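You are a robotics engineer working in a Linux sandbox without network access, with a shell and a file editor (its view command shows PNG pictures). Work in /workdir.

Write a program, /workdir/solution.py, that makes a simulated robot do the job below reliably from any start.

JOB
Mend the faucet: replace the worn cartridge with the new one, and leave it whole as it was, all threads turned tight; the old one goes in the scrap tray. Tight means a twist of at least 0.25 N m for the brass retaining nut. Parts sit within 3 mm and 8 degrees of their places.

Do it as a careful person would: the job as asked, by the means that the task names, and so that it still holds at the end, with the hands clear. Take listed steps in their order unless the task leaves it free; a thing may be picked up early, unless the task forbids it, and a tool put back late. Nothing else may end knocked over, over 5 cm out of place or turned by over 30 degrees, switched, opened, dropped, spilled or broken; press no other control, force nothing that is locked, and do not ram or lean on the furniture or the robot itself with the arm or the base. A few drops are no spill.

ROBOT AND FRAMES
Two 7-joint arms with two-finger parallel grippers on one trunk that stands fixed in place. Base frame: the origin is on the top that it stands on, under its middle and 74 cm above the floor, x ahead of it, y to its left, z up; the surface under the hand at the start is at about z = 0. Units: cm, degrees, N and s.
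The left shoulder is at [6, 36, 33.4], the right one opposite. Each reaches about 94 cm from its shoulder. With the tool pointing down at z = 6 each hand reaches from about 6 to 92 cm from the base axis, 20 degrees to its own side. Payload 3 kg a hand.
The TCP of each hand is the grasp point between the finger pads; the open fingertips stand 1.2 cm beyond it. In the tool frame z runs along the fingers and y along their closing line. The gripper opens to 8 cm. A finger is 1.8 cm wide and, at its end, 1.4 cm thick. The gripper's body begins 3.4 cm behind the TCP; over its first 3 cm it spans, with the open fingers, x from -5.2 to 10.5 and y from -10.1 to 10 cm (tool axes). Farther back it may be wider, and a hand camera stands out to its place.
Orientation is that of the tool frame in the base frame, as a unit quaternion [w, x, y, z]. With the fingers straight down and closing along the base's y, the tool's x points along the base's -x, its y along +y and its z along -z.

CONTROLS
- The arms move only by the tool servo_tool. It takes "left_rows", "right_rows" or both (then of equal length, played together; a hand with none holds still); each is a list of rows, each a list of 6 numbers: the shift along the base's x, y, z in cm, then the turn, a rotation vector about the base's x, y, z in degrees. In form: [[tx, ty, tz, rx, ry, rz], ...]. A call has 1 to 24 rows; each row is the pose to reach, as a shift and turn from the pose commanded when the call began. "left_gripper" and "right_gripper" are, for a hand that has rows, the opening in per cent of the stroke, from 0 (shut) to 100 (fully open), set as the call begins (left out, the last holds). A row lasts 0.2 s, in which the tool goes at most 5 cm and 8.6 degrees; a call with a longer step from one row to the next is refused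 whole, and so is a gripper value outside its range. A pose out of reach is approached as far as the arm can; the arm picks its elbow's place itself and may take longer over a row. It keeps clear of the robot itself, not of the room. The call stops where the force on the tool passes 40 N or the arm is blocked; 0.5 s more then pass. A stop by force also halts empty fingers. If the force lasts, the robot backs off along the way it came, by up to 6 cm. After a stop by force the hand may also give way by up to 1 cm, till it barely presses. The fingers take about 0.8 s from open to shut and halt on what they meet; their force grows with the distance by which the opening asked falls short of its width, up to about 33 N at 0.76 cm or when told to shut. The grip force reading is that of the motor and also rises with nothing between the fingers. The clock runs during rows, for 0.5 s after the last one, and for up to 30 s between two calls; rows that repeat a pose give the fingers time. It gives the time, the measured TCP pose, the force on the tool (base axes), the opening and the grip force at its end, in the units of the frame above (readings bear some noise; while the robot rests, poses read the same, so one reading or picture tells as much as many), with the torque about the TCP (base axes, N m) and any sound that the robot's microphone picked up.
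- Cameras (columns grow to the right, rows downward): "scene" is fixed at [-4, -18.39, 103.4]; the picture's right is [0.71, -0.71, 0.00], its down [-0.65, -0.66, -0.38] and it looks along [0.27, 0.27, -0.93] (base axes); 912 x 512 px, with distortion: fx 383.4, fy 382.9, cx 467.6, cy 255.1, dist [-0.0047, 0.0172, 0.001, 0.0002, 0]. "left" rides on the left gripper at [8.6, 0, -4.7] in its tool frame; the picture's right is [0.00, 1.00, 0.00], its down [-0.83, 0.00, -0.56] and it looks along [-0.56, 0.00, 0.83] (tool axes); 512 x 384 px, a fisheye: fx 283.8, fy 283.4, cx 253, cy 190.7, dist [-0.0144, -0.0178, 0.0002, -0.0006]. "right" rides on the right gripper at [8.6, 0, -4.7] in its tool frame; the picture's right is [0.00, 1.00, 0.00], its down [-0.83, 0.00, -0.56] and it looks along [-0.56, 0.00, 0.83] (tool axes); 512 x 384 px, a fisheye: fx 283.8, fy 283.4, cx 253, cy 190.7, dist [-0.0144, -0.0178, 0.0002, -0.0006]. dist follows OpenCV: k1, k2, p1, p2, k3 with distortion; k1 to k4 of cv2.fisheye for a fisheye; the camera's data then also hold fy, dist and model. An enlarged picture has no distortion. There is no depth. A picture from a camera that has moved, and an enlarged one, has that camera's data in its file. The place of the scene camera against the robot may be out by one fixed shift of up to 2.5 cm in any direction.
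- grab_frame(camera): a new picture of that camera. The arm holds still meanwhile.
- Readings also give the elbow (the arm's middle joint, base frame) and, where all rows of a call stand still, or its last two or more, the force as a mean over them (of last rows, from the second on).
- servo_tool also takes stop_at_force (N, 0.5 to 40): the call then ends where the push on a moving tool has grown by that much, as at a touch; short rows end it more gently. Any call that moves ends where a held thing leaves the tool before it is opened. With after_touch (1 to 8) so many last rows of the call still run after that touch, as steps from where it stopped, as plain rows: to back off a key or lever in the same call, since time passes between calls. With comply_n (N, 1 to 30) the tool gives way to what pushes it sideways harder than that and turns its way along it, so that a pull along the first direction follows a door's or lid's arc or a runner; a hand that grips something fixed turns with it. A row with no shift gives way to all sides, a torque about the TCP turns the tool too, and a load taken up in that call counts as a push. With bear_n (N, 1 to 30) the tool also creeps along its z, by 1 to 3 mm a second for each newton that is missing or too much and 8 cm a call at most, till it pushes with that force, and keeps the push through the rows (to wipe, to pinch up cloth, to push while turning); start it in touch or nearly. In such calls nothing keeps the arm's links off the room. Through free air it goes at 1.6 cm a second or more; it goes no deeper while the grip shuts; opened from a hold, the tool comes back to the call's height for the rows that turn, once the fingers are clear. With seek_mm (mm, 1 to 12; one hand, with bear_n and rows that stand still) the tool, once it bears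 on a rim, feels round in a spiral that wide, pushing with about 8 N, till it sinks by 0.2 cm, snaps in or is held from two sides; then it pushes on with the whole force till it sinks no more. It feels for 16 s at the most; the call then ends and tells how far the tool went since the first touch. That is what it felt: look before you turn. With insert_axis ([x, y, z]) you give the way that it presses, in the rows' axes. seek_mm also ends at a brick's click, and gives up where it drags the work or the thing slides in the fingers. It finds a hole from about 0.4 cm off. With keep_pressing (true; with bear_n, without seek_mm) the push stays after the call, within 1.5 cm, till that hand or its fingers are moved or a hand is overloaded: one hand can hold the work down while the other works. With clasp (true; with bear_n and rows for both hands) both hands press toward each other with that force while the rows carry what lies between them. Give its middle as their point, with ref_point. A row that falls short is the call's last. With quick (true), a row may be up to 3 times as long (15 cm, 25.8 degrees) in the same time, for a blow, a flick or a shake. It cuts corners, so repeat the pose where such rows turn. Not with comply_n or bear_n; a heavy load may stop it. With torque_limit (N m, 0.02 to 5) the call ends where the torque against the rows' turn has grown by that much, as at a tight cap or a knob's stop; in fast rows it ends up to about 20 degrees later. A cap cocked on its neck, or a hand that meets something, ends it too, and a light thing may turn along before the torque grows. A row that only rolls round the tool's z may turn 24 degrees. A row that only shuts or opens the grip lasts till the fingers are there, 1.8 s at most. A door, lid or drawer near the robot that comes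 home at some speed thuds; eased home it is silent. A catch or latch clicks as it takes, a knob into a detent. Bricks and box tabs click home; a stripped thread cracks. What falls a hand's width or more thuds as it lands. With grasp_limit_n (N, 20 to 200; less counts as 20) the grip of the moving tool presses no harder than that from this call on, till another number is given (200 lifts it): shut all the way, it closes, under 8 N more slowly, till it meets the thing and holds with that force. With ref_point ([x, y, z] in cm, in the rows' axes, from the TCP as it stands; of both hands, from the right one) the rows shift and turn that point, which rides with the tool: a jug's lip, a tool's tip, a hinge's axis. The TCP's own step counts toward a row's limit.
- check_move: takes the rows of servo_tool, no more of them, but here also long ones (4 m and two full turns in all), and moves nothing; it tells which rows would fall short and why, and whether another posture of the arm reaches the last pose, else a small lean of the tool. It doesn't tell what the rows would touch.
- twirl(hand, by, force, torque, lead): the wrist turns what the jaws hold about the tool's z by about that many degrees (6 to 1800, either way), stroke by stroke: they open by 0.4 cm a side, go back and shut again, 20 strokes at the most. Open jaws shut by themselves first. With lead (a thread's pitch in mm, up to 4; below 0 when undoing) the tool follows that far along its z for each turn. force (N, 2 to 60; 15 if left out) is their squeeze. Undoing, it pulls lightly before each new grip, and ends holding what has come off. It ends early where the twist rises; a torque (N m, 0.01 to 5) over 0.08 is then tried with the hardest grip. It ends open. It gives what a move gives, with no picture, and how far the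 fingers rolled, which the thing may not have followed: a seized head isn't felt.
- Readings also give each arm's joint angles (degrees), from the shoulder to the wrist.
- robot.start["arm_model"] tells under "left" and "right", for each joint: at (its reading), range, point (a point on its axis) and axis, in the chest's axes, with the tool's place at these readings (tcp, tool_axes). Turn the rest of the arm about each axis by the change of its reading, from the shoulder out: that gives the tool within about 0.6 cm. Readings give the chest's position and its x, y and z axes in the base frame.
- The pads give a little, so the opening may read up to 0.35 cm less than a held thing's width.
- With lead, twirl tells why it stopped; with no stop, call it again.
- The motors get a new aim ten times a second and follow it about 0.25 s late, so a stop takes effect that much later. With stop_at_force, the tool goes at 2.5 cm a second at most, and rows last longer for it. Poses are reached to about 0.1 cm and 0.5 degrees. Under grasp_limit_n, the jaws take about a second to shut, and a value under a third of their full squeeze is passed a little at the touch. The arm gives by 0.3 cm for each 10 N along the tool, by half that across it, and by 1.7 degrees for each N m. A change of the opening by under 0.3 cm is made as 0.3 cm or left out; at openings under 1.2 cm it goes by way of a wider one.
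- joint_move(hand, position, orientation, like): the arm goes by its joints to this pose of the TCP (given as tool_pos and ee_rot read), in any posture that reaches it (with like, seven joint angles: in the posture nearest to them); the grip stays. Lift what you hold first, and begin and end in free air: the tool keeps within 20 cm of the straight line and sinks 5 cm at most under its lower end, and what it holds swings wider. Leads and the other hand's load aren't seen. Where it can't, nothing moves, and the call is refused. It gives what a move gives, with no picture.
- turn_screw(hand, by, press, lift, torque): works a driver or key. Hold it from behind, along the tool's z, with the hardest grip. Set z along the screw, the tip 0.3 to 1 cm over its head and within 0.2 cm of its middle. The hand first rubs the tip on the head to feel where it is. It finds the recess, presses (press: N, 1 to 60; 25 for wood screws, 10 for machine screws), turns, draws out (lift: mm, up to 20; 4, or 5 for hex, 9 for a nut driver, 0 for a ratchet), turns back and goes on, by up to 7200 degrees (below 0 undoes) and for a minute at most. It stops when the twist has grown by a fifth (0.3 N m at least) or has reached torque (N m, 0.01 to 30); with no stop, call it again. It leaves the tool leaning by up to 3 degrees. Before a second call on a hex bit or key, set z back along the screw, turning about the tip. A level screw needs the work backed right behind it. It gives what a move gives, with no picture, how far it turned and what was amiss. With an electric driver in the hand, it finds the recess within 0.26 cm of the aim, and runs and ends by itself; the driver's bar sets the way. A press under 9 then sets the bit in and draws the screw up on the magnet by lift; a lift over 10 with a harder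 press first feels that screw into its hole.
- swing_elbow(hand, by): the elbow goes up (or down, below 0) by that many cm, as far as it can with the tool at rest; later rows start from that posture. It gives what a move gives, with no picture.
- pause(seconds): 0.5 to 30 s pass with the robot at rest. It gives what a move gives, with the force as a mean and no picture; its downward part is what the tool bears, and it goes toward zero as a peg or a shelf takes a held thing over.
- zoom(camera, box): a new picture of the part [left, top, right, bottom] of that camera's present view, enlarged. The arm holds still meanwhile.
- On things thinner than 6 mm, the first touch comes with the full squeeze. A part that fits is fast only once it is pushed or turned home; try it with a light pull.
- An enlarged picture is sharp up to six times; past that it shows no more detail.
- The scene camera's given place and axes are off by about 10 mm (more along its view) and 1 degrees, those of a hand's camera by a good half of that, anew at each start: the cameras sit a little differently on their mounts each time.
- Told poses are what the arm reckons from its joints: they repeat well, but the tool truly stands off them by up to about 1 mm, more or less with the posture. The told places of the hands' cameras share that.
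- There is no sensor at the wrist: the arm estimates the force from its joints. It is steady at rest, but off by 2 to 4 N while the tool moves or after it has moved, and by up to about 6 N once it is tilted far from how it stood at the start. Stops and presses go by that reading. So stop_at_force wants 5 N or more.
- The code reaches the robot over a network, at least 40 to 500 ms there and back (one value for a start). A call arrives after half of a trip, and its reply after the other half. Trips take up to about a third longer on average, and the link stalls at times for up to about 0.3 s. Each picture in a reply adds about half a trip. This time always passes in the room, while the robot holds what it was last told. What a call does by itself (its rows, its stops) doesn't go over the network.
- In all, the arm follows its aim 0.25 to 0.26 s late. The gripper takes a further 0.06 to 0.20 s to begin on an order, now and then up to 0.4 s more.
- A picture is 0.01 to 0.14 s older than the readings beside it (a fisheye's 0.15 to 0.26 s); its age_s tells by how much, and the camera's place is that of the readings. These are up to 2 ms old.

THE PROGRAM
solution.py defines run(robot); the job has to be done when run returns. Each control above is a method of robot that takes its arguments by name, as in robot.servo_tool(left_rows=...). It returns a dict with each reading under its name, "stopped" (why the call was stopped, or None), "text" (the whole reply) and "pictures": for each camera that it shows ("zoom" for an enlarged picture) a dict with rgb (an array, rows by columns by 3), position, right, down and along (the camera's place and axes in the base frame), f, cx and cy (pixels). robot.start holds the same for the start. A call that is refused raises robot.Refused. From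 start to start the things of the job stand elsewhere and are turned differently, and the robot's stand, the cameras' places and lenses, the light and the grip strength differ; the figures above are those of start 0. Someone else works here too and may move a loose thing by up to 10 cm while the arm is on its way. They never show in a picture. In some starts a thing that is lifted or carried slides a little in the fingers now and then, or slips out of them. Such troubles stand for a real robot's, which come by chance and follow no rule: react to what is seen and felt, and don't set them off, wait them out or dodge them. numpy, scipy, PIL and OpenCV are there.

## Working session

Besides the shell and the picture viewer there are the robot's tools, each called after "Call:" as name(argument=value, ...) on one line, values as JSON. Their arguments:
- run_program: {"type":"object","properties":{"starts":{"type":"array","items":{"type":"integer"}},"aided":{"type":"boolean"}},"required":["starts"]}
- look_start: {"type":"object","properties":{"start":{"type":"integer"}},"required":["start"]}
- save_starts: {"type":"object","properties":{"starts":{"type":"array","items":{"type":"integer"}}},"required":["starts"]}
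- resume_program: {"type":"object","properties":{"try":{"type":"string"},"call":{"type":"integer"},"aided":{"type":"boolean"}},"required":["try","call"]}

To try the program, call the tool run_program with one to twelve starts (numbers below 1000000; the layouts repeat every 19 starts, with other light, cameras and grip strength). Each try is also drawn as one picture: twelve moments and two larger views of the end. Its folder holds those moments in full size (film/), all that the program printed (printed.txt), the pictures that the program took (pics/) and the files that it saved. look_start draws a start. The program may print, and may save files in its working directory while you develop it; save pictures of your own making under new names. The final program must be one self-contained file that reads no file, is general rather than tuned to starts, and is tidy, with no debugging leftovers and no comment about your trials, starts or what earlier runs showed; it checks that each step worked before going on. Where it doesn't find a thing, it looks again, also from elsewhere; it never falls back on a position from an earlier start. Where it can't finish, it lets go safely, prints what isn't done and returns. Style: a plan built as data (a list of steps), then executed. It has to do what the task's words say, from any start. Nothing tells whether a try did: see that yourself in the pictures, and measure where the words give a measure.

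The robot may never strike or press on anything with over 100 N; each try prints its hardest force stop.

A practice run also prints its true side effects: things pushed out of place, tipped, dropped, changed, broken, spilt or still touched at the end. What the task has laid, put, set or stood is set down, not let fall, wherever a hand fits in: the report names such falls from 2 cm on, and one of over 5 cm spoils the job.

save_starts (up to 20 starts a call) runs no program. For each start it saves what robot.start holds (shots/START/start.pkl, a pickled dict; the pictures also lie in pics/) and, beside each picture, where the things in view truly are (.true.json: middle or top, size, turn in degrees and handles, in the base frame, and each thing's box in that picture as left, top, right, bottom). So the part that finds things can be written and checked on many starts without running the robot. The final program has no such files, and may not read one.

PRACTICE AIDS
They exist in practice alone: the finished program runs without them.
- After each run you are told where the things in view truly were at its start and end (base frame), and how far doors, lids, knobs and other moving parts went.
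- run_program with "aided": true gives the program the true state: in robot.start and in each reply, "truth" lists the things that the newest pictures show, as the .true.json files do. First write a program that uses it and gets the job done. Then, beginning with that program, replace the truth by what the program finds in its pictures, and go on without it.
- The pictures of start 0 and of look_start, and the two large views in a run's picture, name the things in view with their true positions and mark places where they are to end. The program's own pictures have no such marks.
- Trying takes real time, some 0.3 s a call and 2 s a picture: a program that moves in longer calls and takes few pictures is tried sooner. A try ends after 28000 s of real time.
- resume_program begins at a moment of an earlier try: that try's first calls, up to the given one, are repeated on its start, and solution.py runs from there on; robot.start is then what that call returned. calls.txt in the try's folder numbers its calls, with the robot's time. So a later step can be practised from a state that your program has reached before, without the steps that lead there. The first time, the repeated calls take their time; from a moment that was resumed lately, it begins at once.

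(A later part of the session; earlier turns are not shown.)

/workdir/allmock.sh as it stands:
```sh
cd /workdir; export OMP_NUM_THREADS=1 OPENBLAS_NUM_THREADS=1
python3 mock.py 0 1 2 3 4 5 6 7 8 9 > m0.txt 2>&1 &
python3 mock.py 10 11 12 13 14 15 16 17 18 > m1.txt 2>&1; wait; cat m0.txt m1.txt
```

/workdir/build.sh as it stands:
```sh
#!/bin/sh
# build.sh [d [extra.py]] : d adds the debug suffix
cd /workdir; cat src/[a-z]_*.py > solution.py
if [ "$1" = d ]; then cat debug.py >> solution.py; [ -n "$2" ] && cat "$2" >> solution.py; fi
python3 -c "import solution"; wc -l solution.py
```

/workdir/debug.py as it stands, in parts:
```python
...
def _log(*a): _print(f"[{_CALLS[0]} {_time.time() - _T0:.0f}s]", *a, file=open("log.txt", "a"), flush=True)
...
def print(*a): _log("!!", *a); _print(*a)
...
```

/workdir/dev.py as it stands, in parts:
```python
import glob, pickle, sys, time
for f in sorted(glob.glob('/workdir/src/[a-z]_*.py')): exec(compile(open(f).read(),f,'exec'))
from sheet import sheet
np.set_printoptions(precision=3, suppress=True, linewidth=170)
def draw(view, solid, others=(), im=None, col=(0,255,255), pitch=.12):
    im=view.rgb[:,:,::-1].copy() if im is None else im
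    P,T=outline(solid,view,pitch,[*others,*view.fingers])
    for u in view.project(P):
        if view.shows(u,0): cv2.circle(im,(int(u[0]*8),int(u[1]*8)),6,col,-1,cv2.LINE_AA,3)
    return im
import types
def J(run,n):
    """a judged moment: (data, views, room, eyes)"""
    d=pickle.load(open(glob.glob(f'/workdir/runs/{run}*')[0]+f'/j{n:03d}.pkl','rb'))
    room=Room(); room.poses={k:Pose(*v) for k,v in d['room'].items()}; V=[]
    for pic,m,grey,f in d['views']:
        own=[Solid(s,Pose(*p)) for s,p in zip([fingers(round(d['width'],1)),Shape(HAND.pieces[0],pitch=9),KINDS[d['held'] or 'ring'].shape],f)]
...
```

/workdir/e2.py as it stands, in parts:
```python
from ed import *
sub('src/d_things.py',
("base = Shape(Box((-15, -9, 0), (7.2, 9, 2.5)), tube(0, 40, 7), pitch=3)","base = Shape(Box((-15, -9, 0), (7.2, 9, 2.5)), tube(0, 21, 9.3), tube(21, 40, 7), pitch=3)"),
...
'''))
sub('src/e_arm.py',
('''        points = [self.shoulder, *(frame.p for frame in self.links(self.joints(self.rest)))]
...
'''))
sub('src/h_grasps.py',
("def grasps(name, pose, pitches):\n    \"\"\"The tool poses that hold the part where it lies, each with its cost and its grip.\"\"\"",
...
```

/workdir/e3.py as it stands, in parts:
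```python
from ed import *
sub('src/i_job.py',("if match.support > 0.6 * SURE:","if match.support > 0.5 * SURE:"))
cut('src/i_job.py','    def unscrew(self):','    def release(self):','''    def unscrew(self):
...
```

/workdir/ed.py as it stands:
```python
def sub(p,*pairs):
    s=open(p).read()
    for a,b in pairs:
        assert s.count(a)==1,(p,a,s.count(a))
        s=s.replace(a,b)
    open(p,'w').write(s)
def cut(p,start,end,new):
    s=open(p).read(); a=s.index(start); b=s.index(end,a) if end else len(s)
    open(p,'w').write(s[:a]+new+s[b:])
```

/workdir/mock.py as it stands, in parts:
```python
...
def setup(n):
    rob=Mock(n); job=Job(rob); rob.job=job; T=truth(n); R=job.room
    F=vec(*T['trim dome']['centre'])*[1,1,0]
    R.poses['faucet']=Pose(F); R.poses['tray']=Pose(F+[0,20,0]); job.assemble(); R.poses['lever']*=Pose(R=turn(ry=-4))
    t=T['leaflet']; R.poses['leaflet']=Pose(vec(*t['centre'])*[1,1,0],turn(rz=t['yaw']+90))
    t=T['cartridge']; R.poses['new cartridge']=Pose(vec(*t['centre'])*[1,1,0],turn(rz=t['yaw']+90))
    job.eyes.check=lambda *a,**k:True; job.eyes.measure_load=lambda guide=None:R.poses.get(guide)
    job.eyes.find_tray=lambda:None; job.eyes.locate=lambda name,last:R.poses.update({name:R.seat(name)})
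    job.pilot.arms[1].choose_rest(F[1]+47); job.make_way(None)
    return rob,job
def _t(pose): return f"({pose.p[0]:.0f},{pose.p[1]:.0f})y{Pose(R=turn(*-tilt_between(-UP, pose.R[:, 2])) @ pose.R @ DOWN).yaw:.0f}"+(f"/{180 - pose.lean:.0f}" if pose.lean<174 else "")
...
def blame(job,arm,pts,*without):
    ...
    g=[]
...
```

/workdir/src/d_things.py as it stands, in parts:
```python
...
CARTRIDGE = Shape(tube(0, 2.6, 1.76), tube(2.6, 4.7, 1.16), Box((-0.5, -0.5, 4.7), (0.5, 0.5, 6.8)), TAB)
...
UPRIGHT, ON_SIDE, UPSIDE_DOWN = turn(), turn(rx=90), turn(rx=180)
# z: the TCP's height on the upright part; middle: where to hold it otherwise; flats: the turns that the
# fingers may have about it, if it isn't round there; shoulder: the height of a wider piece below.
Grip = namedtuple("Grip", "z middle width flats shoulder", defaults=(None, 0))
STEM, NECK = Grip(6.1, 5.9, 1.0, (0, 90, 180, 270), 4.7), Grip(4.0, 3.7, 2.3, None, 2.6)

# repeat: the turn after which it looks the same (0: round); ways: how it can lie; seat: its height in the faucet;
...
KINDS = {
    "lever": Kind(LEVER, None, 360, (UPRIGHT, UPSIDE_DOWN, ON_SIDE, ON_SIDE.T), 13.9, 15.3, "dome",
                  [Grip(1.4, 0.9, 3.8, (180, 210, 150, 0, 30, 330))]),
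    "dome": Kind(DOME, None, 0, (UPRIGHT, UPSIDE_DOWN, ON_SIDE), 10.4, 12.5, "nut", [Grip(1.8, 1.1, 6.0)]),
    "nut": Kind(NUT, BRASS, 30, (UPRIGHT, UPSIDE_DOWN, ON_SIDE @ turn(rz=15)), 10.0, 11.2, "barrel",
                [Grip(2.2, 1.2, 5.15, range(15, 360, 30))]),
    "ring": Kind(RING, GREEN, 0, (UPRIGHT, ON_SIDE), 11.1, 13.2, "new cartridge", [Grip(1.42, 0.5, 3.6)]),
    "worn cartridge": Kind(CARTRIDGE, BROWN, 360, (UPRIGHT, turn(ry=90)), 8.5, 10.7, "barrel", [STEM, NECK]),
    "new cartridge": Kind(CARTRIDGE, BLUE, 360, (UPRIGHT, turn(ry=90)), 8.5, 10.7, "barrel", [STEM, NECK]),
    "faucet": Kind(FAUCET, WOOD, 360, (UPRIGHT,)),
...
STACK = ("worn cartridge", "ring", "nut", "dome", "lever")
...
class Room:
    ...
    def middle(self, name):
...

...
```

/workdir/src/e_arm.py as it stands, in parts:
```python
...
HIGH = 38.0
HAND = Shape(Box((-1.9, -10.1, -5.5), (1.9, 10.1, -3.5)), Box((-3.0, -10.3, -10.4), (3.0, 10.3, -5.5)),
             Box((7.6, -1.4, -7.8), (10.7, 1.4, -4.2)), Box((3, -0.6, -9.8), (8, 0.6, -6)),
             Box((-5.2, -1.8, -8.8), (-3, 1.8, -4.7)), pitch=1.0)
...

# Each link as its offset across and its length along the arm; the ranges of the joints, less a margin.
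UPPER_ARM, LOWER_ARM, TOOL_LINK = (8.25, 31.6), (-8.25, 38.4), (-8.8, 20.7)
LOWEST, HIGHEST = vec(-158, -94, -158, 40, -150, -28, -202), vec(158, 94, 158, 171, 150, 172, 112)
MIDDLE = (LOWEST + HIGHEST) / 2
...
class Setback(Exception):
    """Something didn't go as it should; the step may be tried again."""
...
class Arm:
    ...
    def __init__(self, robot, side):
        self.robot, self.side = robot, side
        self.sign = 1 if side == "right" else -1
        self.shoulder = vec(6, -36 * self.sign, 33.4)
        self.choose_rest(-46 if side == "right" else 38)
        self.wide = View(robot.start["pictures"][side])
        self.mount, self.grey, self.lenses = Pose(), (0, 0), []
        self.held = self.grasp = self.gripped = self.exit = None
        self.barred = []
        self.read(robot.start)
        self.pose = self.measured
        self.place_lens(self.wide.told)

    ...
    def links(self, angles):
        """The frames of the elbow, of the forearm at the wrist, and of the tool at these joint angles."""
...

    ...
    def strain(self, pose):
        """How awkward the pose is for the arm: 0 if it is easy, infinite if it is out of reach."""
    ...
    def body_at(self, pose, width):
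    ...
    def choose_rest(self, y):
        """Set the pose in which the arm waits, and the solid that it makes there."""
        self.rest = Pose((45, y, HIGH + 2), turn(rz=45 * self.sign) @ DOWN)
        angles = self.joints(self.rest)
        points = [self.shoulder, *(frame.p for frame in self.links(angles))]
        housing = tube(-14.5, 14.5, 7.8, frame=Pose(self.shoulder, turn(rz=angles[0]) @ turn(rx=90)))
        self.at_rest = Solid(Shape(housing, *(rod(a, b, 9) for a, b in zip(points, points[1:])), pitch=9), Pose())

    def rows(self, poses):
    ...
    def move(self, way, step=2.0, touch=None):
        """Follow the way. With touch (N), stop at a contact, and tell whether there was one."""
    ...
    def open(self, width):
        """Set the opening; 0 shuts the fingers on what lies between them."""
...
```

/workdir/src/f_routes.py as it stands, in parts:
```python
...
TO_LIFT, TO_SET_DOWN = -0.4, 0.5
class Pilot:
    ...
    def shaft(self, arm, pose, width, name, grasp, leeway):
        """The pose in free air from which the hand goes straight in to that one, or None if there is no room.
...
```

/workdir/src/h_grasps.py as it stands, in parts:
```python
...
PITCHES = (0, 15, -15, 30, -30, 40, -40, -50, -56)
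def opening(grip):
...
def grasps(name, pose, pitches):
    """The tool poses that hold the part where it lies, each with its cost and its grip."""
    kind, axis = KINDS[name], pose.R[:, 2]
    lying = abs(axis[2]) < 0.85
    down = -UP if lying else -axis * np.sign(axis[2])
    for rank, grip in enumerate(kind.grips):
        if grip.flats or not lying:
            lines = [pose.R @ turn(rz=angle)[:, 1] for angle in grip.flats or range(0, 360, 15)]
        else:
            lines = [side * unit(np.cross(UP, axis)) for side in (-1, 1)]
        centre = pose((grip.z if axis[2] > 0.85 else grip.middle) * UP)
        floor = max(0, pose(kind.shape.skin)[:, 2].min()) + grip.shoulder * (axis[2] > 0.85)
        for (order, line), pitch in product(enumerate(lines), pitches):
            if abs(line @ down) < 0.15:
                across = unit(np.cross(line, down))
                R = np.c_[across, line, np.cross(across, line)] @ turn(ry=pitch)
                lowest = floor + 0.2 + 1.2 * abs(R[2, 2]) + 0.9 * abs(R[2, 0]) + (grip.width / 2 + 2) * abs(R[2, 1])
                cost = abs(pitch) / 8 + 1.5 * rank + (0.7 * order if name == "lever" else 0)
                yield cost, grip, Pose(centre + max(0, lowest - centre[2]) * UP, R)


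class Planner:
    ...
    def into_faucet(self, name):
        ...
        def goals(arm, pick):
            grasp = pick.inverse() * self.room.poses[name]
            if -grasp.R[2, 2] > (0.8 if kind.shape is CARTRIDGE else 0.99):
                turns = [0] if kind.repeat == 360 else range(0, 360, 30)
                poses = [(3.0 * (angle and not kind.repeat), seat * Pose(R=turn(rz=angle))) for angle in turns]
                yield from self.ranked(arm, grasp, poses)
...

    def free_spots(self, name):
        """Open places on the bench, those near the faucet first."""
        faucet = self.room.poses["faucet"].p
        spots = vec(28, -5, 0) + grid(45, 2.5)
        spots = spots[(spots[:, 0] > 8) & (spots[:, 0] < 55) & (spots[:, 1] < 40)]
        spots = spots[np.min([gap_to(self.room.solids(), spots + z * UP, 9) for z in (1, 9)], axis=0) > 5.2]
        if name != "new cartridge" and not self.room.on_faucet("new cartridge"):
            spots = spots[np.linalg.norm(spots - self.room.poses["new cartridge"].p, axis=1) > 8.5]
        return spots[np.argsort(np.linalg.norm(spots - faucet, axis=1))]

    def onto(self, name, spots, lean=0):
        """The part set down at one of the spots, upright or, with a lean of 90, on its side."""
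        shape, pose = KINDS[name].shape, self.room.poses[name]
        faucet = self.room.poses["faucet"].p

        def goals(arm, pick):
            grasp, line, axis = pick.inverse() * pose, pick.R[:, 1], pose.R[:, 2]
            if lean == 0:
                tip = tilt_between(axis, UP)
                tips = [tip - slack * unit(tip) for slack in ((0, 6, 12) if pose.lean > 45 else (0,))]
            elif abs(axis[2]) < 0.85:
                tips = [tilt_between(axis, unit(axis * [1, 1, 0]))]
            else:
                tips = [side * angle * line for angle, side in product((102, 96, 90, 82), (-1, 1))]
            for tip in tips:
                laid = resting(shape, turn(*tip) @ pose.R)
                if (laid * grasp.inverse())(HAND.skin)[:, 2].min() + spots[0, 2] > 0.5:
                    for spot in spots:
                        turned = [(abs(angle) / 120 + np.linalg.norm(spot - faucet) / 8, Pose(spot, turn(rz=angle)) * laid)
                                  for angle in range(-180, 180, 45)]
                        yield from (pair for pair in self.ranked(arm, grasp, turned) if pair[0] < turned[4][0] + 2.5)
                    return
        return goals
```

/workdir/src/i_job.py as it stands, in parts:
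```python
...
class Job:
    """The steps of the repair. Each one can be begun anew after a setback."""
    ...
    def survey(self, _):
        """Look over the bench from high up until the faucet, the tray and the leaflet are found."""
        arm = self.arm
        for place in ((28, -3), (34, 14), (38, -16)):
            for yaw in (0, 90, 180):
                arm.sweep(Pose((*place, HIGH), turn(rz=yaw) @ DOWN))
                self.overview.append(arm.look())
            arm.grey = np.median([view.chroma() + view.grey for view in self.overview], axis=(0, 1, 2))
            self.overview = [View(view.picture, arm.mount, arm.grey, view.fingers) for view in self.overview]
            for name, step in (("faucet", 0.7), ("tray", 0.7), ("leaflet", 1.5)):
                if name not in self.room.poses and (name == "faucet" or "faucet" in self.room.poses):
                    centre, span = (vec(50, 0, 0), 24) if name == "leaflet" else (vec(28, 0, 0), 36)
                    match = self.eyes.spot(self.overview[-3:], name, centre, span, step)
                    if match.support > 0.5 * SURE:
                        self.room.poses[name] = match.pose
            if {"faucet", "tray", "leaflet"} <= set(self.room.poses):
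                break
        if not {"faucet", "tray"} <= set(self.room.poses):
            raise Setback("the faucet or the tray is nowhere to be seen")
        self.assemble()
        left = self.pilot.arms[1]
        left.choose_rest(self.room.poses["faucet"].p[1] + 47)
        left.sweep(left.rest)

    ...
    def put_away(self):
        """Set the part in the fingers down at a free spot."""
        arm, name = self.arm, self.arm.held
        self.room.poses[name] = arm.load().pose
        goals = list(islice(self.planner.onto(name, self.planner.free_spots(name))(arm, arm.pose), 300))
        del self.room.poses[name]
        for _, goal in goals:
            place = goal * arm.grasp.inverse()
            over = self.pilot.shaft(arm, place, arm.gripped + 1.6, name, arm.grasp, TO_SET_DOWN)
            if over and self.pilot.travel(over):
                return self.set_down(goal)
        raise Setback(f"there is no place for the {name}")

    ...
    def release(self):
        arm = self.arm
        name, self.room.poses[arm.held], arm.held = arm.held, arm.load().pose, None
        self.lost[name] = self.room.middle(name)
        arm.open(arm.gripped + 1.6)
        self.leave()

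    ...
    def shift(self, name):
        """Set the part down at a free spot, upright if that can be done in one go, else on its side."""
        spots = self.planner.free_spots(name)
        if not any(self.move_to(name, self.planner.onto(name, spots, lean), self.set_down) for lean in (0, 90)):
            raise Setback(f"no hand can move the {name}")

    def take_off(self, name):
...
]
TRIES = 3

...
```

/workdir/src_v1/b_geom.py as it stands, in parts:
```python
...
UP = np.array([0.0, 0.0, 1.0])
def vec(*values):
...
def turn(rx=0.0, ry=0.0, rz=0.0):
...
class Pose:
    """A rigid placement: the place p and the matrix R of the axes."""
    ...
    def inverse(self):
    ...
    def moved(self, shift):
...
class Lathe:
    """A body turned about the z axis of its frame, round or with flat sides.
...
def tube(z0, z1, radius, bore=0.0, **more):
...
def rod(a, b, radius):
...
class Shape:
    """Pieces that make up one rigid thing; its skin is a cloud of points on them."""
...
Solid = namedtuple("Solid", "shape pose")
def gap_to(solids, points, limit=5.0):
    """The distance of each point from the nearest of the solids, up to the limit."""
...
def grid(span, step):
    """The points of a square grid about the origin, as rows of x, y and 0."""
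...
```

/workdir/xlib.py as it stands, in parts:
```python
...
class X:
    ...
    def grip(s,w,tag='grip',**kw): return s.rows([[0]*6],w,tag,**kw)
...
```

```bash
cd /workdir && cat > e4.py <<'EOF'
from ed import *
sub('src/d_things.py',
('''# fingers may have about it, if it isn't round there; shoulder: the height of a wider piece below.
Grip = namedtuple("Grip", "z middle width flats shoulder", defaults=(None, 0))
STEM, NECK = Grip(6.1, 5.9, 1.0, (0, 90, 180, 270), 4.7), Grip(4.0, 3.7, 2.3, None, 2.6)
''','''# fingers may have about it, if it isn't round there; shoulder: the height of a wider piece below; x: off its axis.
Grip = namedtuple("Grip", "z middle width flats shoulder x", defaults=(None, 0, 0))
STEM, NECK, ENDS = Grip(6.1, 5.9, 1.0, (0, 90, 180, 270), 4.7), Grip(4.0, 3.7, 2.3, None, 2.6), Grip(3.4, 3.4, 6.8)
HUB, HANDLE = Grip(1.4, 0.9, 3.8, (180, 210, 150, 0, 30, 330)), Grip(1.7, 1.7, 1.24, (180, 0), 0, -5)
'''),
('''13.9, 15.3, "dome",
                  [Grip(1.4, 0.9, 3.8, (180, 210, 150, 0, 30, 330))]),''','''13.9, 15.3, "dome", [HUB, HANDLE]),'''),
('BROWN, 360, (UPRIGHT, turn(ry=90)), 8.5, 10.7, "barrel", [STEM, NECK])','BROWN, 360, (UPRIGHT, turn(ry=90)), 8.5, 10.7, "barrel", [STEM, NECK, ENDS])'),
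('BLUE, 360, (UPRIGHT, turn(ry=90)), 8.5, 10.7, "barrel", [STEM, NECK])','BLUE, 360, (UPRIGHT, turn(ry=90)), 8.5, 10.7, "barrel", [STEM, NECK, ENDS])'))
sub('src/h_grasps.py',
('''    for rank, grip in enumerate(kind.grips):
        if grip.flats or not lying:
''','''    for grip in kind.grips:
        if grip is ENDS:
            lines = [axis, -axis]
        elif grip.flats or not lying:
'''),
("        centre = pose((grip.z if axis[2] > 0.85 else grip.middle) * UP)\n","        centre = pose(vec(grip.x, 0, grip.z if axis[2] > 0.85 else grip.middle))\n"),
('''                cost = abs(pitch) / 8 + 1.5 * rank + (0.7 * order if name == "lever" else 0)
''','''                cost = abs(pitch) / 8 + {NECK: 1.5, ENDS: 15, HANDLE: 15, HUB: 0.7 * order}.get(grip, 0)
'''),
('''            if -grasp.R[2, 2] > (0.8 if kind.shape is CARTRIDGE else 0.99):
''','''            if -grasp.R[2, 2] > (0.8 if kind.shape is CARTRIDGE else 0.99) and abs(grasp.inverse().p[0]) < 2:
'''),
('''        shape, pose = KINDS[name].shape, self.room.poses[name]
        faucet = self.room.poses["faucet"].p

''','''        shape, pose = KINDS[name].shape, self.room.poses[name]

'''),
('''                    for spot in spots:
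                        turned = [(abs(angle) / 120 + np.linalg.norm(spot - faucet) / 8, Pose(spot, turn(rz=angle)) * laid)
''','''                    for rank, spot in enumerate(spots):
                        turned = [(abs(angle) / 120 + rank / 20, Pose(spot, turn(rz=angle)) * laid)
'''))
cut('src/h_grasps.py','    def free_spots','    def onto','''    def free_spots(self):
        """Free places on the bench; those with open room all round them come first, and then the near ones."""
        spots = vec(30, -5, 0) + grid(35, 2.5)
        spots = spots[(spots[:, 0] > 8) & (spots[:, 0] < 55)]
        to_all, to_big = (np.min([gap_to(solids, spots + z * UP, 14) for z in (1, 6, 9)], axis=0)
                          for solids in (self.room.solids(), self.room.solids(*STACK)))
        costs = np.linalg.norm(spots - self.room.poses["faucet"].p, axis=1) / 10 - to_big
        return spots[[k for k in np.argsort(costs) if to_all[k] > 6.5]]

''')
sub('src/i_job.py',("self.planner.free_spots(name))(arm","self.planner.free_spots())(arm"),
("        spots = self.planner.free_spots(name)\n","        spots = self.planner.free_spots()\n"),
('''            raise Setback(f"no hand can move the {name}")
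''','''            self.lost[name] = self.room.middle(name)
            raise Setback(f"no hand can move the {name}")
'''),("TRIES = 3","TRIES = 5"))
sub('src/e_arm.py',('''        self.choose_rest(-46 if side == "right" else 38)
''','''        self.choose_rest(-62 if side == "right" else 38)
'''),("self.rest = Pose((45, y, HIGH + 2)","self.rest = Pose((42, y, HIGH + 2)"))
EOF
python3 e4.py && time sh allmock.sh
```

```text
L 0 | lev L (48,-18)y180 | dom L (45,-28)y150 | nut L (38,-35)y165 | rin L (38,-10)y-165 | wor R (22,0)y90>(22,18)y90 | new Ln (8,-16)y-150/15>(22,0)y-165/15 | rin L (22,0)y150 | nut L (22,0)y165 | nut L (22,0)y-45 | dom L (22,0)y-75 | lev L (22,0)y180 calls 229
L 1 | lev 41s R (40,-35)y135 | dom R (50,-38)y150 | nut R (30,30)y45 | rin R (30,20)y15 | wor 6s R (18,0)y90>(18,20)y135 | new 5s None | new 18s None | new 5s None put in the new cartridge: no hand can move the new cartridge
| rin R (18,0)y45 | nut R (18,0)y15 | nut R (18,0)y-165 | dom R (18,0)y75 | lev R (18,0)y180 calls 211
L 2 | lev L (40,-35)y180 | dom L (40,30)y180 | nut L (50,30)y-105 | rin 5s R (50,-38)y45 | wor 6s R (22,-5)y90/15>(22,15)y90/15 | new R (12,-4)y14/15>(22,-5)y90/15 | rin R (22,-5)y45 | nut L (22,-5)y165 | nut L (22,-5)y-45 | dom L (22,-5)y-90 | lev L (22,-5)y180 calls 230
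L 3 | lev L (42,-30)y180 | dom L (35,20)y-165 | nut L (38,-22)y-165 | rin L (38,30)y-165 | wor R (22,0)y90>(22,18)y90 | new L (19,-14)y-19/15>(22,-0)y0/15 | rin R (22,0)y105 | nut R (22,0)y105 | nut R (22,0)y165 | dom R (22,0)y165 | lev R (22,0)y180 calls 232
L 4 | lev L (45,-18)y180 | dom L (45,-28)y150 | nut L (38,-35)y165 | rin L (38,-10)y-165 | wor 6s R (22,0)y90>(22,18)y90 | new 7s Ln (21,-18)y20>(22,0)y135 | rin L (22,0)y150 | nut L (22,0)y165 | nut L (22,0)y-45 | dom L (22,0)y-75 | lev L (22,0)y180 calls 233
L 5 | lev L (45,-25)y180 | dom L (38,-32)y150 | nut L (52,-20)y120 | rin L (35,-2)y-165 | wor 6s R (22,0)y90>(22,18)y90 | new Ln (14,-18)y-145/15>(22,-0)y-135/15 | rin L (22,0)y150 | nut L (22,0)y-75 | nut L (22,0)y-45 | dom L (22,0)y0 | lev L (22,0)y180 calls 230
L 6 | lev R (38,-22)y180 | dom R (48,-25)y165 | nut R (40,-32)y45 | rin R (50,-35)y75 | wor 9s R (22,10)y180/15>(22,30)y180/15 | new 10s Ln (13,-17)y34/15>(22,10)y-60/15 | rin R (22,10)y30 | nut R (22,10)y15 | nut R (22,10)y-165 | dom R (22,10)y90 | lev R (22,10)y180 calls 231
L 7 | lev 53s R (40,-40)y135 | dom R (50,-38)y135 | nut R (38,30)y135 | rin 7s L (48,30)y-105 | wor R (22,0)y90>(22,18)y90 | new L (15,-17)y-95>(22,0)y-90 | rin L (22,0)y180 | nut R (22,0)y45 | nut R (22,0)y-165 | dom R (22,0)y75 | lev R (22,0)y180 calls 239
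L 8 | lev R (48,-10)y180 | dom R (42,-20)y180 | nut R (52,-18)y45 | rin R (38,-30)y60 | wor 8s R (22,10)y90/15>(24,30)y45/15 | new L (13,-18)y-150/15>(22,10)y180/15 | rin R (22,10)y30 | nut R (22,10)y15 | nut R (22,10)y-165 | dom R (22,10)y105 | lev R (22,10)y180 calls 230
L 9 | lev L (48,-18)y180 | dom L (45,-28)y150 | nut L (38,-35)y165 | rin L (35,-10)y-165 | wor 8s R (22,0)y90>(22,18)y90 | new L (15,-16)y-133>(22,0)y-0 | rin L (22,0)y165 | nut L (22,0)y-105 | nut L (22,0)y-45 | dom L (22,0)y-75 | lev L (22,0)y180 calls 233
L 10 | lev L (40,30)y-135 | dom L (12,-15)y-165 | nut L (50,30)y-105 | rin 7s L (40,-35)y-165 | wor 7s R (22,0)y90>(22,18)y90 | new None | new 11s None | new None put in the new cartridge: no hand can move the new cartridge
| rin R (22,0)y60 | nut L (22,0)y165 | nut L (22,0)y-45 | dom L (22,0)y-135 | lev L (22,0)y180 calls 210
L 11 | lev L (45,-15)y180 | dom L (45,-25)y150 | nut L (38,-32)y165 | rin L (38,-8)y-165 | wor R (22,0)y90>(22,18)y90 | new R (12,-3)y38/15>(22,0)y180/15 | rin R (22,0)y120 | nut L (22,0)y165 | nut L (22,0)y-45 | dom L (22,0)y0 | lev L (22,0)y180 calls 230
L 12 | lev 9s None | lev 11s None take off the lever: no hand can move the lever
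| lev 9s None | lev 13s None take off the lever: no hand can move the lever
| lev 6s None | lev 10s None take off the lever: no hand can move the lever
| lev 7s None | lev 9s None take off the lever: no hand can move the lever
| lev 6s None | lev 8s None take off the lever: no hand can move the lever
  FAILED take off the lever
calls 4
L 13 | lev R (38,-25)y180 | dom R (48,-28)y165 | nut R (40,-35)y45 | rin R (50,-38)y60 | wor 5s R (18,5)y180/15>(18,25)y90/15 | new 7s Ln (11,-11)y-14/15>(18,5)y-60/15 | rin R (18,5)y30 | nut R (18,5)y15 | nut R (18,5)y-165 | dom R (18,5)y75 | lev R (18,5)y180 calls 233
L 14 | lev R (42,-12)y180 | dom R (40,-22)y165 | nut R (50,-18)y45 | rin R (40,-32)y60 | wor 7s R (18,5)y180/15>(18,25)y90/15 | new R (28,4)y46>(18,5)y180 | rin R (18,5)y45 | nut R (18,5)y15 | nut R (18,5)y-165 | dom R (18,5)y90 | lev R (18,5)y180 calls 225
L 15 | lev R (48,-15)y180 | dom R (38,-22)y165 | nut R (48,-25)y45 | rin R (40,-32)y75 | wor 7s R (22,10)y180/15>(22,30)y180/15 | new 8s L (26,-7)y-149/15>(22,10)y-90/15 | rin R (22,10)y15 | nut R (22,10)y15 | nut R (22,10)y-165 | dom R (22,10)y120 | lev R (22,10)y180 calls 227
L 16 | lev R (40,-20)y180 | dom R (38,-30)y165 | nut R (50,-20)y45 | rin R (48,-30)y60 | wor 7s R (18,5)y180/15>(18,25)y90/15 | new 7s Ln (12,-23)y-97/30>(18,5)y75/30 | rin R (18,5)y30 | nut R (18,5)y15 | nut R (18,5)y-165 | dom R (18,5)y75 | lev R (18,5)y180 calls 230
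L 17 | lev 9s None | lev 13s None take off the lever: no hand can move the lever
| lev 9s None | lev 13s None take off the lever: no hand can move the lever
| lev 8s None | lev 14s None take off the lever: no hand can move the lever
| lev 8s None | lev 11s None take off the lever: no hand can move the lever
| lev 8s None | lev 15s None take off the lever: no hand can move the lever
  FAILED take off the lever
calls 4
L 18 | lev L (38,-28)y180 | dom L (48,-30)y150 | nut L (20,-20)y-105 | rin L (35,18)y-135 | wor 6s R (22,5)y90>(22,24)y90 | new R (12,-12)y74/30>(22,5)y90/30 | rin R (22,5)y45 | nut 6s L (22,5)y165 | nut R (22,5)y-165 | dom R (22,5)y120 | lev R (22,5)y180 calls 234
real	7m51.225s
user	14m51.364s
sys	0m34.957s
```

```bash
cd /workdir && cat > e5.py <<'EOF'
from ed import *
sub('src/e_arm.py',('''        self.choose_rest(-62 if side == "right" else 38)
''','''        self.choose_rest(-38 * self.sign)
'''),("self.rest = Pose((42, y, HIGH + 2)","self.rest = Pose((45, y, HIGH + 17)"))
sub('src/i_job.py',('left.choose_rest(self.room.poses["faucet"].p[1] + 47)','left.choose_rest(max(38, self.room.poses["faucet"].p[1] + 38))'))
sub('mock.py',("choose_rest(F[1]+47)","choose_rest(max(38,F[1]+38))"))
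EOF
python3 e5.py && time sh allmock.sh | cut -c1-330
```

```text
L 0 | lev L (48,-18)y180 | dom L (45,-28)y150 | nut L (32,-35)y165 | rin L (38,-10)y-165 | wor 8s R (22,0)y90>(22,20)y90 | new Ln (8,-16)y-165/15>(22,0)y180/15 | rin L (22,0)y150 | nut L (22,0)y165 | nut L (22,0)y-45 | dom L (22,0)y-75 | lev L (22,0)y180 calls 227
L 1 | lev L (32,-32)y180 | dom 6s L (50,30)y-105 | nut R (42,-35)y45 | rin R (50,-40)y75 | wor R (18,0)y90>(18,18)y0 | new None | new 21s None | new None put in the new cartridge: no hand can move the new cartridge
| rin R (18,0)y15 | nut R (18,0)y135 | nut R (18,0)y-165 | dom L (18,0)y165 | lev L (18,0)y180 calls 216
L 2 | lev L (40,-35)y180 | dom L (40,30)y180 | nut L (50,30)y-105 | rin 7s R (50,-38)y45 | wor 8s R (22,-5)y90/15>(22,15)y90/15 | new R (12,-4)y14/15>(22,-5)y90/15 | rin R (22,-5)y45 | nut L (22,-5)y165 | nut L (22,-5)y-45 | dom L (22,-5)y-90 | lev L (22,-5)y180 calls 221
L 3 | lev L (42,-30)y180 | dom L (32,-38)y150 | nut L (35,20)y-150 | rin L (38,-22)y-165 | wor 6s R (22,0)y90>(22,20)y90 | new L (19,-14)y-19/15>(22,-0)y0/15 | rin L (22,0)y-120 | nut L (22,0)y-105 | nut L (22,0)y-45 | dom L (22,0)y-150 | lev L (22,0)y180 calls 224
L 4 | lev L (45,-18)y180 | dom L (45,-28)y150 | nut L (32,-35)y165 | rin L (38,-10)y-165 | wor 6s R (22,0)y90>(22,20)y90 | new L (21,-18)y155/15>(22,-0)y-90/15 | rin L (22,0)y150 | nut L (22,0)y165 | nut L (22,0)y-45 | dom L (22,0)y-75 | lev L (22,0)y180 calls 227
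L 5 | lev L (45,-25)y180 | dom L (38,-32)y150 | nut L (52,-20)y120 | rin L (35,-2)y-165 | wor 6s R (22,0)y90>(22,20)y90 | new Ln (14,-18)y-145/15>(22,-0)y-135/15 | rin L (22,0)y150 | nut L (22,0)y-75 | nut L (22,0)y-45 | dom L (22,0)y0 | lev L (22,0)y180 calls 226
L 6 | lev R (38,-22)y180 | dom R (48,-25)y165 | nut R (40,-32)y45 | rin R (50,-35)y75 | wor R (22,10)y180/15>(22,30)y180/15 | new Ln (13,-17)y19/15>(22,10)y-75/15 | rin R (22,10)y15 | nut R (22,10)y15 | nut R (22,10)y-165 | dom R (22,10)y90 | lev R (22,10)y180 calls 233
L 7 | lev L (32,-35)y180 | dom L (40,30)y-120 | nut L (45,-32)y-150 | rin L (50,30)y-120 | wor R (22,0)y90>(22,20)y90 | new L (15,-17)y175/15>(22,-0)y180/15 | rin L (22,0)y150 | nut L (22,0)y165 | nut L (22,-0)y-45 | dom L (22,0)y-120 | lev L (22,0)y180 calls 229
L 8 | lev R (48,-10)y180 | dom R (42,-20)y180 | nut R (52,-18)y45 | rin R (38,-30)y60 | wor R (22,10)y90/15>(24,30)y45/15 | new L (13,-18)y-150/15>(22,10)y180/15 | rin R (22,10)y15 | nut R (22,10)y15 | nut R (22,10)y-165 | dom R (22,10)y105 | lev R (22,10)y180 calls 227
L 9 | lev L (48,-18)y180 | dom L (45,-28)y150 | nut L (32,-35)y165 | rin L (35,-10)y-165 | wor R (22,0)y90>(22,20)y90 | new L (15,-16)y47/15>(22,0)y180/15 | rin L (22,0)y150 | nut L (22,0)y165 | nut L (22,0)y-45 | dom L (22,0)y-75 | lev L (22,0)y180 calls 228
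L 10 | lev L (32,-38)y180 | dom L (40,30)y-165 | nut L (12,-15)y165 | rin L (50,30)y-105 | wor 5s R (22,0)y90>(22,20)y90 | new None | new 12s None | new None put in the new cartridge: no hand can move the new cartridge
| rin L (22,0)y180 | nut L (22,0)y165 | nut L (22,0)y-45 | dom L (22,0)y-0 | lev L (22,0)y180 calls 204
L 11 | lev L (45,-15)y180 | dom L (45,-25)y150 | nut L (38,-32)y165 | rin L (38,-8)y-165 | wor R (22,0)y90>(22,20)y90 | new R (12,-3)y38/15>(22,0)y180/15 | rin R (22,0)y120 | nut L (22,0)y165 | nut L (22,0)y-45 | dom L (22,0)y0 | lev L (22,0)y180 calls 223
L 12 | lev L (48,-28)y180 | dom L (40,-20)y150 | nut L (40,-35)y165 | rin L (35,0)y165 | wor 6s L (22,-10)y-90/15>(22,10)y-90/15 | new L (13,-12)y44/15>(22,-10)y180/15 | rin L (22,-10)y-120 | nut L (22,-10)y-75 | nut L (22,-10)y-45 | dom L (22,-10)y-60 | lev L (22,-10)y180 calls 222
L 13 | lev R (38,-25)y180 | dom R (48,-28)y165 | nut R (40,-35)y45 | rin R (50,-38)y60 | wor 15s Rn (18,5)y135/15>(18,25)y90/15 | new 5s Ln (11,-11)y-14/15>(18,5)y-60/15 | rin R (18,5)y15 | nut R (18,5)y15 | nut R (18,5)y-165 | dom R (18,5)y75 | lev R (18,5)y180 calls 232
L 14 | lev R (42,-12)y180 | dom R (40,-22)y165 | nut R (50,-18)y45 | rin R (40,-32)y60 | wor 10s Rn (18,5)y135/15>(18,25)y90/15 | new R (28,4)y46>(18,5)y180 | rin R (18,5)y45 | nut R (18,5)y15 | nut R (18,5)y-165 | dom R (18,5)y90 | lev R (18,5)y180 calls 224
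L 15 | lev R (48,-15)y180 | dom R (38,-22)y165 | nut R (48,-25)y45 | rin R (40,-32)y75 | wor 6s R (22,10)y180/15>(22,30)y180/15 | new L (26,-7)y-149/15>(22,10)y-90/15 | rin R (22,10)y15 | nut R (22,10)y15 | nut R (22,10)y-165 | dom R (22,10)y120 | lev R (22,10)y180 calls 228
L 16 | lev R (40,-20)y180 | dom R (38,-30)y165 | nut R (50,-20)y45 | rin R (48,-30)y60 | wor 8s Rn (18,5)y135/15>(18,25)y90/15 | new Ln (12,-23)y-97/30>(18,5)y75/30 | rin R (18,5)y15 | nut R (18,5)y15 | nut R (18,5)y-165 | dom R (18,5)y75 | lev R (18,5)y180 calls 230
L 17 | lev L (38,28)y-135 | dom L (48,30)y-165 | nut L (38,12)y165 | rin L (38,-35)y180 | wor L (22,-10)y-90/15>(22,10)y-90/15 | new L (34,-5)y-161>(22,-10)y-0 | rin L (22,-10)y-105 | nut L (22,-10)y-45 | nut L (22,-10)y-45 | dom L (22,-10)y-15 | lev L (22,-10)y180 calls 225
L 18 | lev L (38,-28)y180 | dom L (32,-35)y150 | nut R (48,-30)y45 | rin R (42,-38)y60 | wor R (22,5)y180/15>(22,24)y180/15 | new R (12,-12)y74/30>(22,5)y90/30 | rin R (22,5)y15 | nut R (22,5)y15 | nut R (22,5)y-165 | dom L (22,5)y150 | lev L (22,5)y180 calls 231
real	6m0.155s
user	10m57.372s
sys	0m26.207s
```

```bash
cd /workdir && cat > t_why.py <<'EOF'
from mock import *
from mock import _t
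import collections
def why(job,name,top=8):
    R=job.room; pilot=job.pilot; pose=R.poses[name]; out=[]
    for arm,(cost,grip,pick) in product(pilot.arms,grasps(name,pose,PITCHES)):
        if arm.strain(pick)==np.inf: continue
        w=opening(grip); res=[]
        for d in (UP,-pick.R[:,2]):
            g=[blame(job,arm,arm.body_at(pick.moved(r*d),w),name) for r in (0,2,4,6,9)] if gap_to(R.solids(name),pick(HAND.skin),1).min()>-.5 else ['-9 x']
            res.append(min(g,key=lambda s:float(s.split()[0]) if s!='unreach' else -5))
        b=max(res,key=lambda s:float(s.split()[0]) if s!='unreach' else -5)
        out.append((float(b.split()[0]) if b!='unreach' else -5,arm.side,grip.width,_t(pick),b,bool(pilot.shaft(arm,pick,w,name,pick.inverse()*pose,TO_LIFT)) if b[0]!='-' else False))
    for o in sorted(out,key=lambda o:-o[0])[:top]: print('  ',o[1:])
if __name__=='__main__':
  for n in map(int,sys.argv[1:]):
    rob,job=setup(n); R=job.room
    for k in STACK: R.poses.pop(k)
    print(n,R.poses['new cartridge'].p); why(job,'new cartridge')
EOF
python3 t_why.py 1 10
```

```text
1 [ 18.3 -14.8   0. ]
   ('left', 1.0, '(18,-15)y32', '0.1 faucet [25.0, -19.0, 12.0]', False)
   ('left', 1.0, '(18,-15)y-148', '0.1 faucet [25.0, -19.0, 12.0]', False)
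   ('left', 2.3, '(18,-15)y-163/15', '-0.1 other [10.0, -22.0, 31.0]', False)
   ('left', 1.0, '(18,-15)y122/15', '-0.4 faucet [21.0, -10.0, 9.0]', False)
   ('left', 1.0, '(18,-15)y-58/15', '-0.4 faucet [21.0, -10.0, 9.0]', False)
   ('left', 2.3, '(18,-15)y-178/30', '-0.4 other [11.0, -23.0, 27.0]', False)
   ('left', 2.3, '(18,-15)y-163', '-0.5 faucet [23.0, -14.0, 10.0]', False)
   ('left', 2.3, '(18,-15)y-178/15', '-0.6 other [11.0, -23.0, 28.0]', False)
10 [ 24.8 -20.9   0. ]
   ('right', 2.3, '(25,-21)y112/56', '1.3 faucet [31.0, -22.0, 10.0]', False)
   ('right', 2.3, '(25,-21)y112/50', '0.7 faucet [32.0, -21.0, 10.0]', False)
   ('right', 2.3, '(25,-21)y127/56', '-0.2 faucet [31.0, -20.0, 10.0]', False)
   ('left', 1.0, '(25,-21)y-128', '-0.2 faucet [28.0, -14.0, 10.0]', False)
   ('left', 2.3, '(25,-21)y112/50', '-0.2 other [14.0, -23.0, 32.0]', False)
   ('left', 2.3, '(25,-21)y-68/40', '-0.6 faucet [30.0, -20.0, 10.0]', False)
   ('left', 2.3, '(25,-21)y112/40', '-0.6 faucet [30.0, -20.0, 10.0]', False)
   ('left', 1.0, '(25,-21)y-128/15', '-0.9 other [8.0, -22.0, 32.0]', False)
```

```bash
cd /workdir && cat > t_probe4.py <<'EOF'
from t_probe2 import *
def model(*section):
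    def f(o,q):
        pts=[o.shoulder,*(x.p for x in o.links(q))]
        housing=Lathe(*section,frame=Pose(o.shoulder,turn(rz=q[0])@turn(rx=90)))
        return R.fixed+[Solid(Shape(housing,*(rod(a,b,8) for a,b in zip(pts,pts[1:])),pitch=9),Pose())]
    return f
def ev2(tag,fn):
    out=collections.defaultdict(list)
    for d,other,parts in S:
        if d['kind']!='other' or 'other' not in d['why']: continue
        sol=fn(other,d['other']); g={k:gap_to(sol,v,8).min() for k,v in parts.items()}; k=min(g,key=g.get); out[d['side'],k].append(g[k])
    print(tag)
    for k,v in sorted(out.items()):
        if len(v)>5: print('  ',k,len(v),np.percentile(v,[0,10,50,90,100]).round(1))
ev2('a',model((0,-13),(5.5,-13),(5.5,0),(8,4),(8,9),(5,13),(0,13)))
ev2('b',model((0,-13),(5,-13),(5,-4),(8,0),(8,10),(5,13),(0,13)))
EOF
python3 t_probe4.py | tail -n +2
python3 - <<'EOF'
from ed import *
sub('src/e_arm.py',('''        housing = tube(-14.5, 14.5, 7.8, frame=Pose(self.shoulder, turn(rz=angles[0]) @ turn(rx=90)))
        self.at_rest = Solid(Shape(housing, *(rod(a, b, 9) for a, b in zip(points, points[1:])), pitch=9), Pose())
''','''        housing = Lathe(*SHOULDER, frame=Pose(self.shoulder, turn(rz=angles[0]) @ turn(rx=90)))
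        self.at_rest = Solid(Shape(housing, *(rod(a, b, 8) for a, b in zip(points, points[1:])), pitch=9), Pose())
'''),
("\n\n# Each link as its offset","\nSHOULDER = ((0, -13), (5, -13), (5, -4), (8, 0), (8, 10), (5, 13), (0, 13))\n\n# Each link as its offset"))
EOF
python3 t_why.py 1 10 | cut -c1-100 | grep -A3 "^[0-9]"
```

```text
a
   ('left', 'fore') 53 [-5.9 -4.  -2.3 -1.   0.4]
   ('left', 'hand') 35 [-2.8 -2.  -0.5  1.1  1.9]
   ('left', 'wrist') 39 [-3.6 -2.1 -0.9  0.5  1.4]
   ('right', 'fing') 6 [-2.6 -2.5 -1.   2.2  3.1]
   ('right', 'fore') 78 [-5.7 -3.2 -1.   1.4  4. ]
   ('right', 'hand') 60 [-2.7 -1.7  0.5  3.3  4.5]
   ('right', 'wrist') 52 [-4.  -2.4 -0.1  2.4  3.9]
b
   ('left', 'fore') 56 [-5.9 -3.7 -2.  -0.6  0.9]
   ('left', 'hand') 34 [-2.8 -2.1 -0.4  1.1  1.9]
   ('left', 'wrist') 37 [-3.1 -1.6 -0.6  0.7  1.4]
   ('right', 'fing') 6 [-2.6 -2.5 -1.   1.9  3.1]
   ('right', 'fore') 79 [-5.7 -3.4 -1.   1.1  4. ]
   ('right', 'hand') 59 [-2.7 -1.9  0.5  3.1  4.4]
   ('right', 'wrist') 52 [-4.  -2.4 -0.3  2.2  3.9]
1 [ 18.3 -14.8   0. ]
   ('left', 2.3, '(18,-15)y-178/40', '1.0 pole [-0.0, -2.0, 21.0]', True)
   ('left', 2.3, '(18,-15)y-178/30', '0.6 faucet [18.0, -5.0, 8.0]', True)
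   ('left', 2.3, '(18,-15)y-163/15', '0.4 faucet [25.0, -14.0, 10.0]', True)
--
10 [ 24.8 -20.9   0. ]
   ('right', 2.3, '(25,-21)y112/56', '1.3 faucet [31.0, -22.0, 10.0]', False)
   ('right', 2.3, '(25,-21)y112/50', '0.7 faucet [32.0, -21.0, 10.0]', False)
   ('left', 1.0, '(25,-21)y-128/15', '0.6 other [8.0, -22.0, 32.0]', True)
```

```bash
cd /workdir && cat > x_drop.py <<'EOF'


import random as _random
_rnd = _random.Random(); _drops = []
_leave = Job.leave
def _leave2(self):
    arm = self.arm; fresh = arm.held and arm.exit is not None and arm.exit.p[2] > arm.pose.p[2] + 1 and _picking
    _leave(self)
    if fresh and len(_drops) < 3 and arm.held not in _drops and _rnd.random() < {"new cartridge": .7, "worn cartridge": .45, "lever": .3}.get(arm.held, .15):
        _drops.append(arm.held); _log("  TEST DROP", arm.held)
        arm.move([Pose(arm.pose.p + [_rnd.uniform(-.5, .5), _rnd.uniform(-.5, .5), 0], arm.pose.R @ turn(ry=_rnd.choice([0, 8, -8])))])
        held, arm.held = arm.held, None; arm.open(min(8, arm.gripped + 1.2)); arm.held = held; arm.open(0)
Job.leave = _leave2
_picking = []
_pick = Job.pick
def _pick2(self, name, transfer):
    _picking.append(1)
    try: return _pick(self, name, transfer)
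    finally: _picking.clear()
Job.pick = _pick2
EOF
sh allmock.sh | grep -c "lev . (.*)y180 calls"; grep -h "None\|FAILED" m0.txt m1.txt | cut -c1-250; ./build.sh d x_drop.py
```

```text
19
1689 solution.py
```

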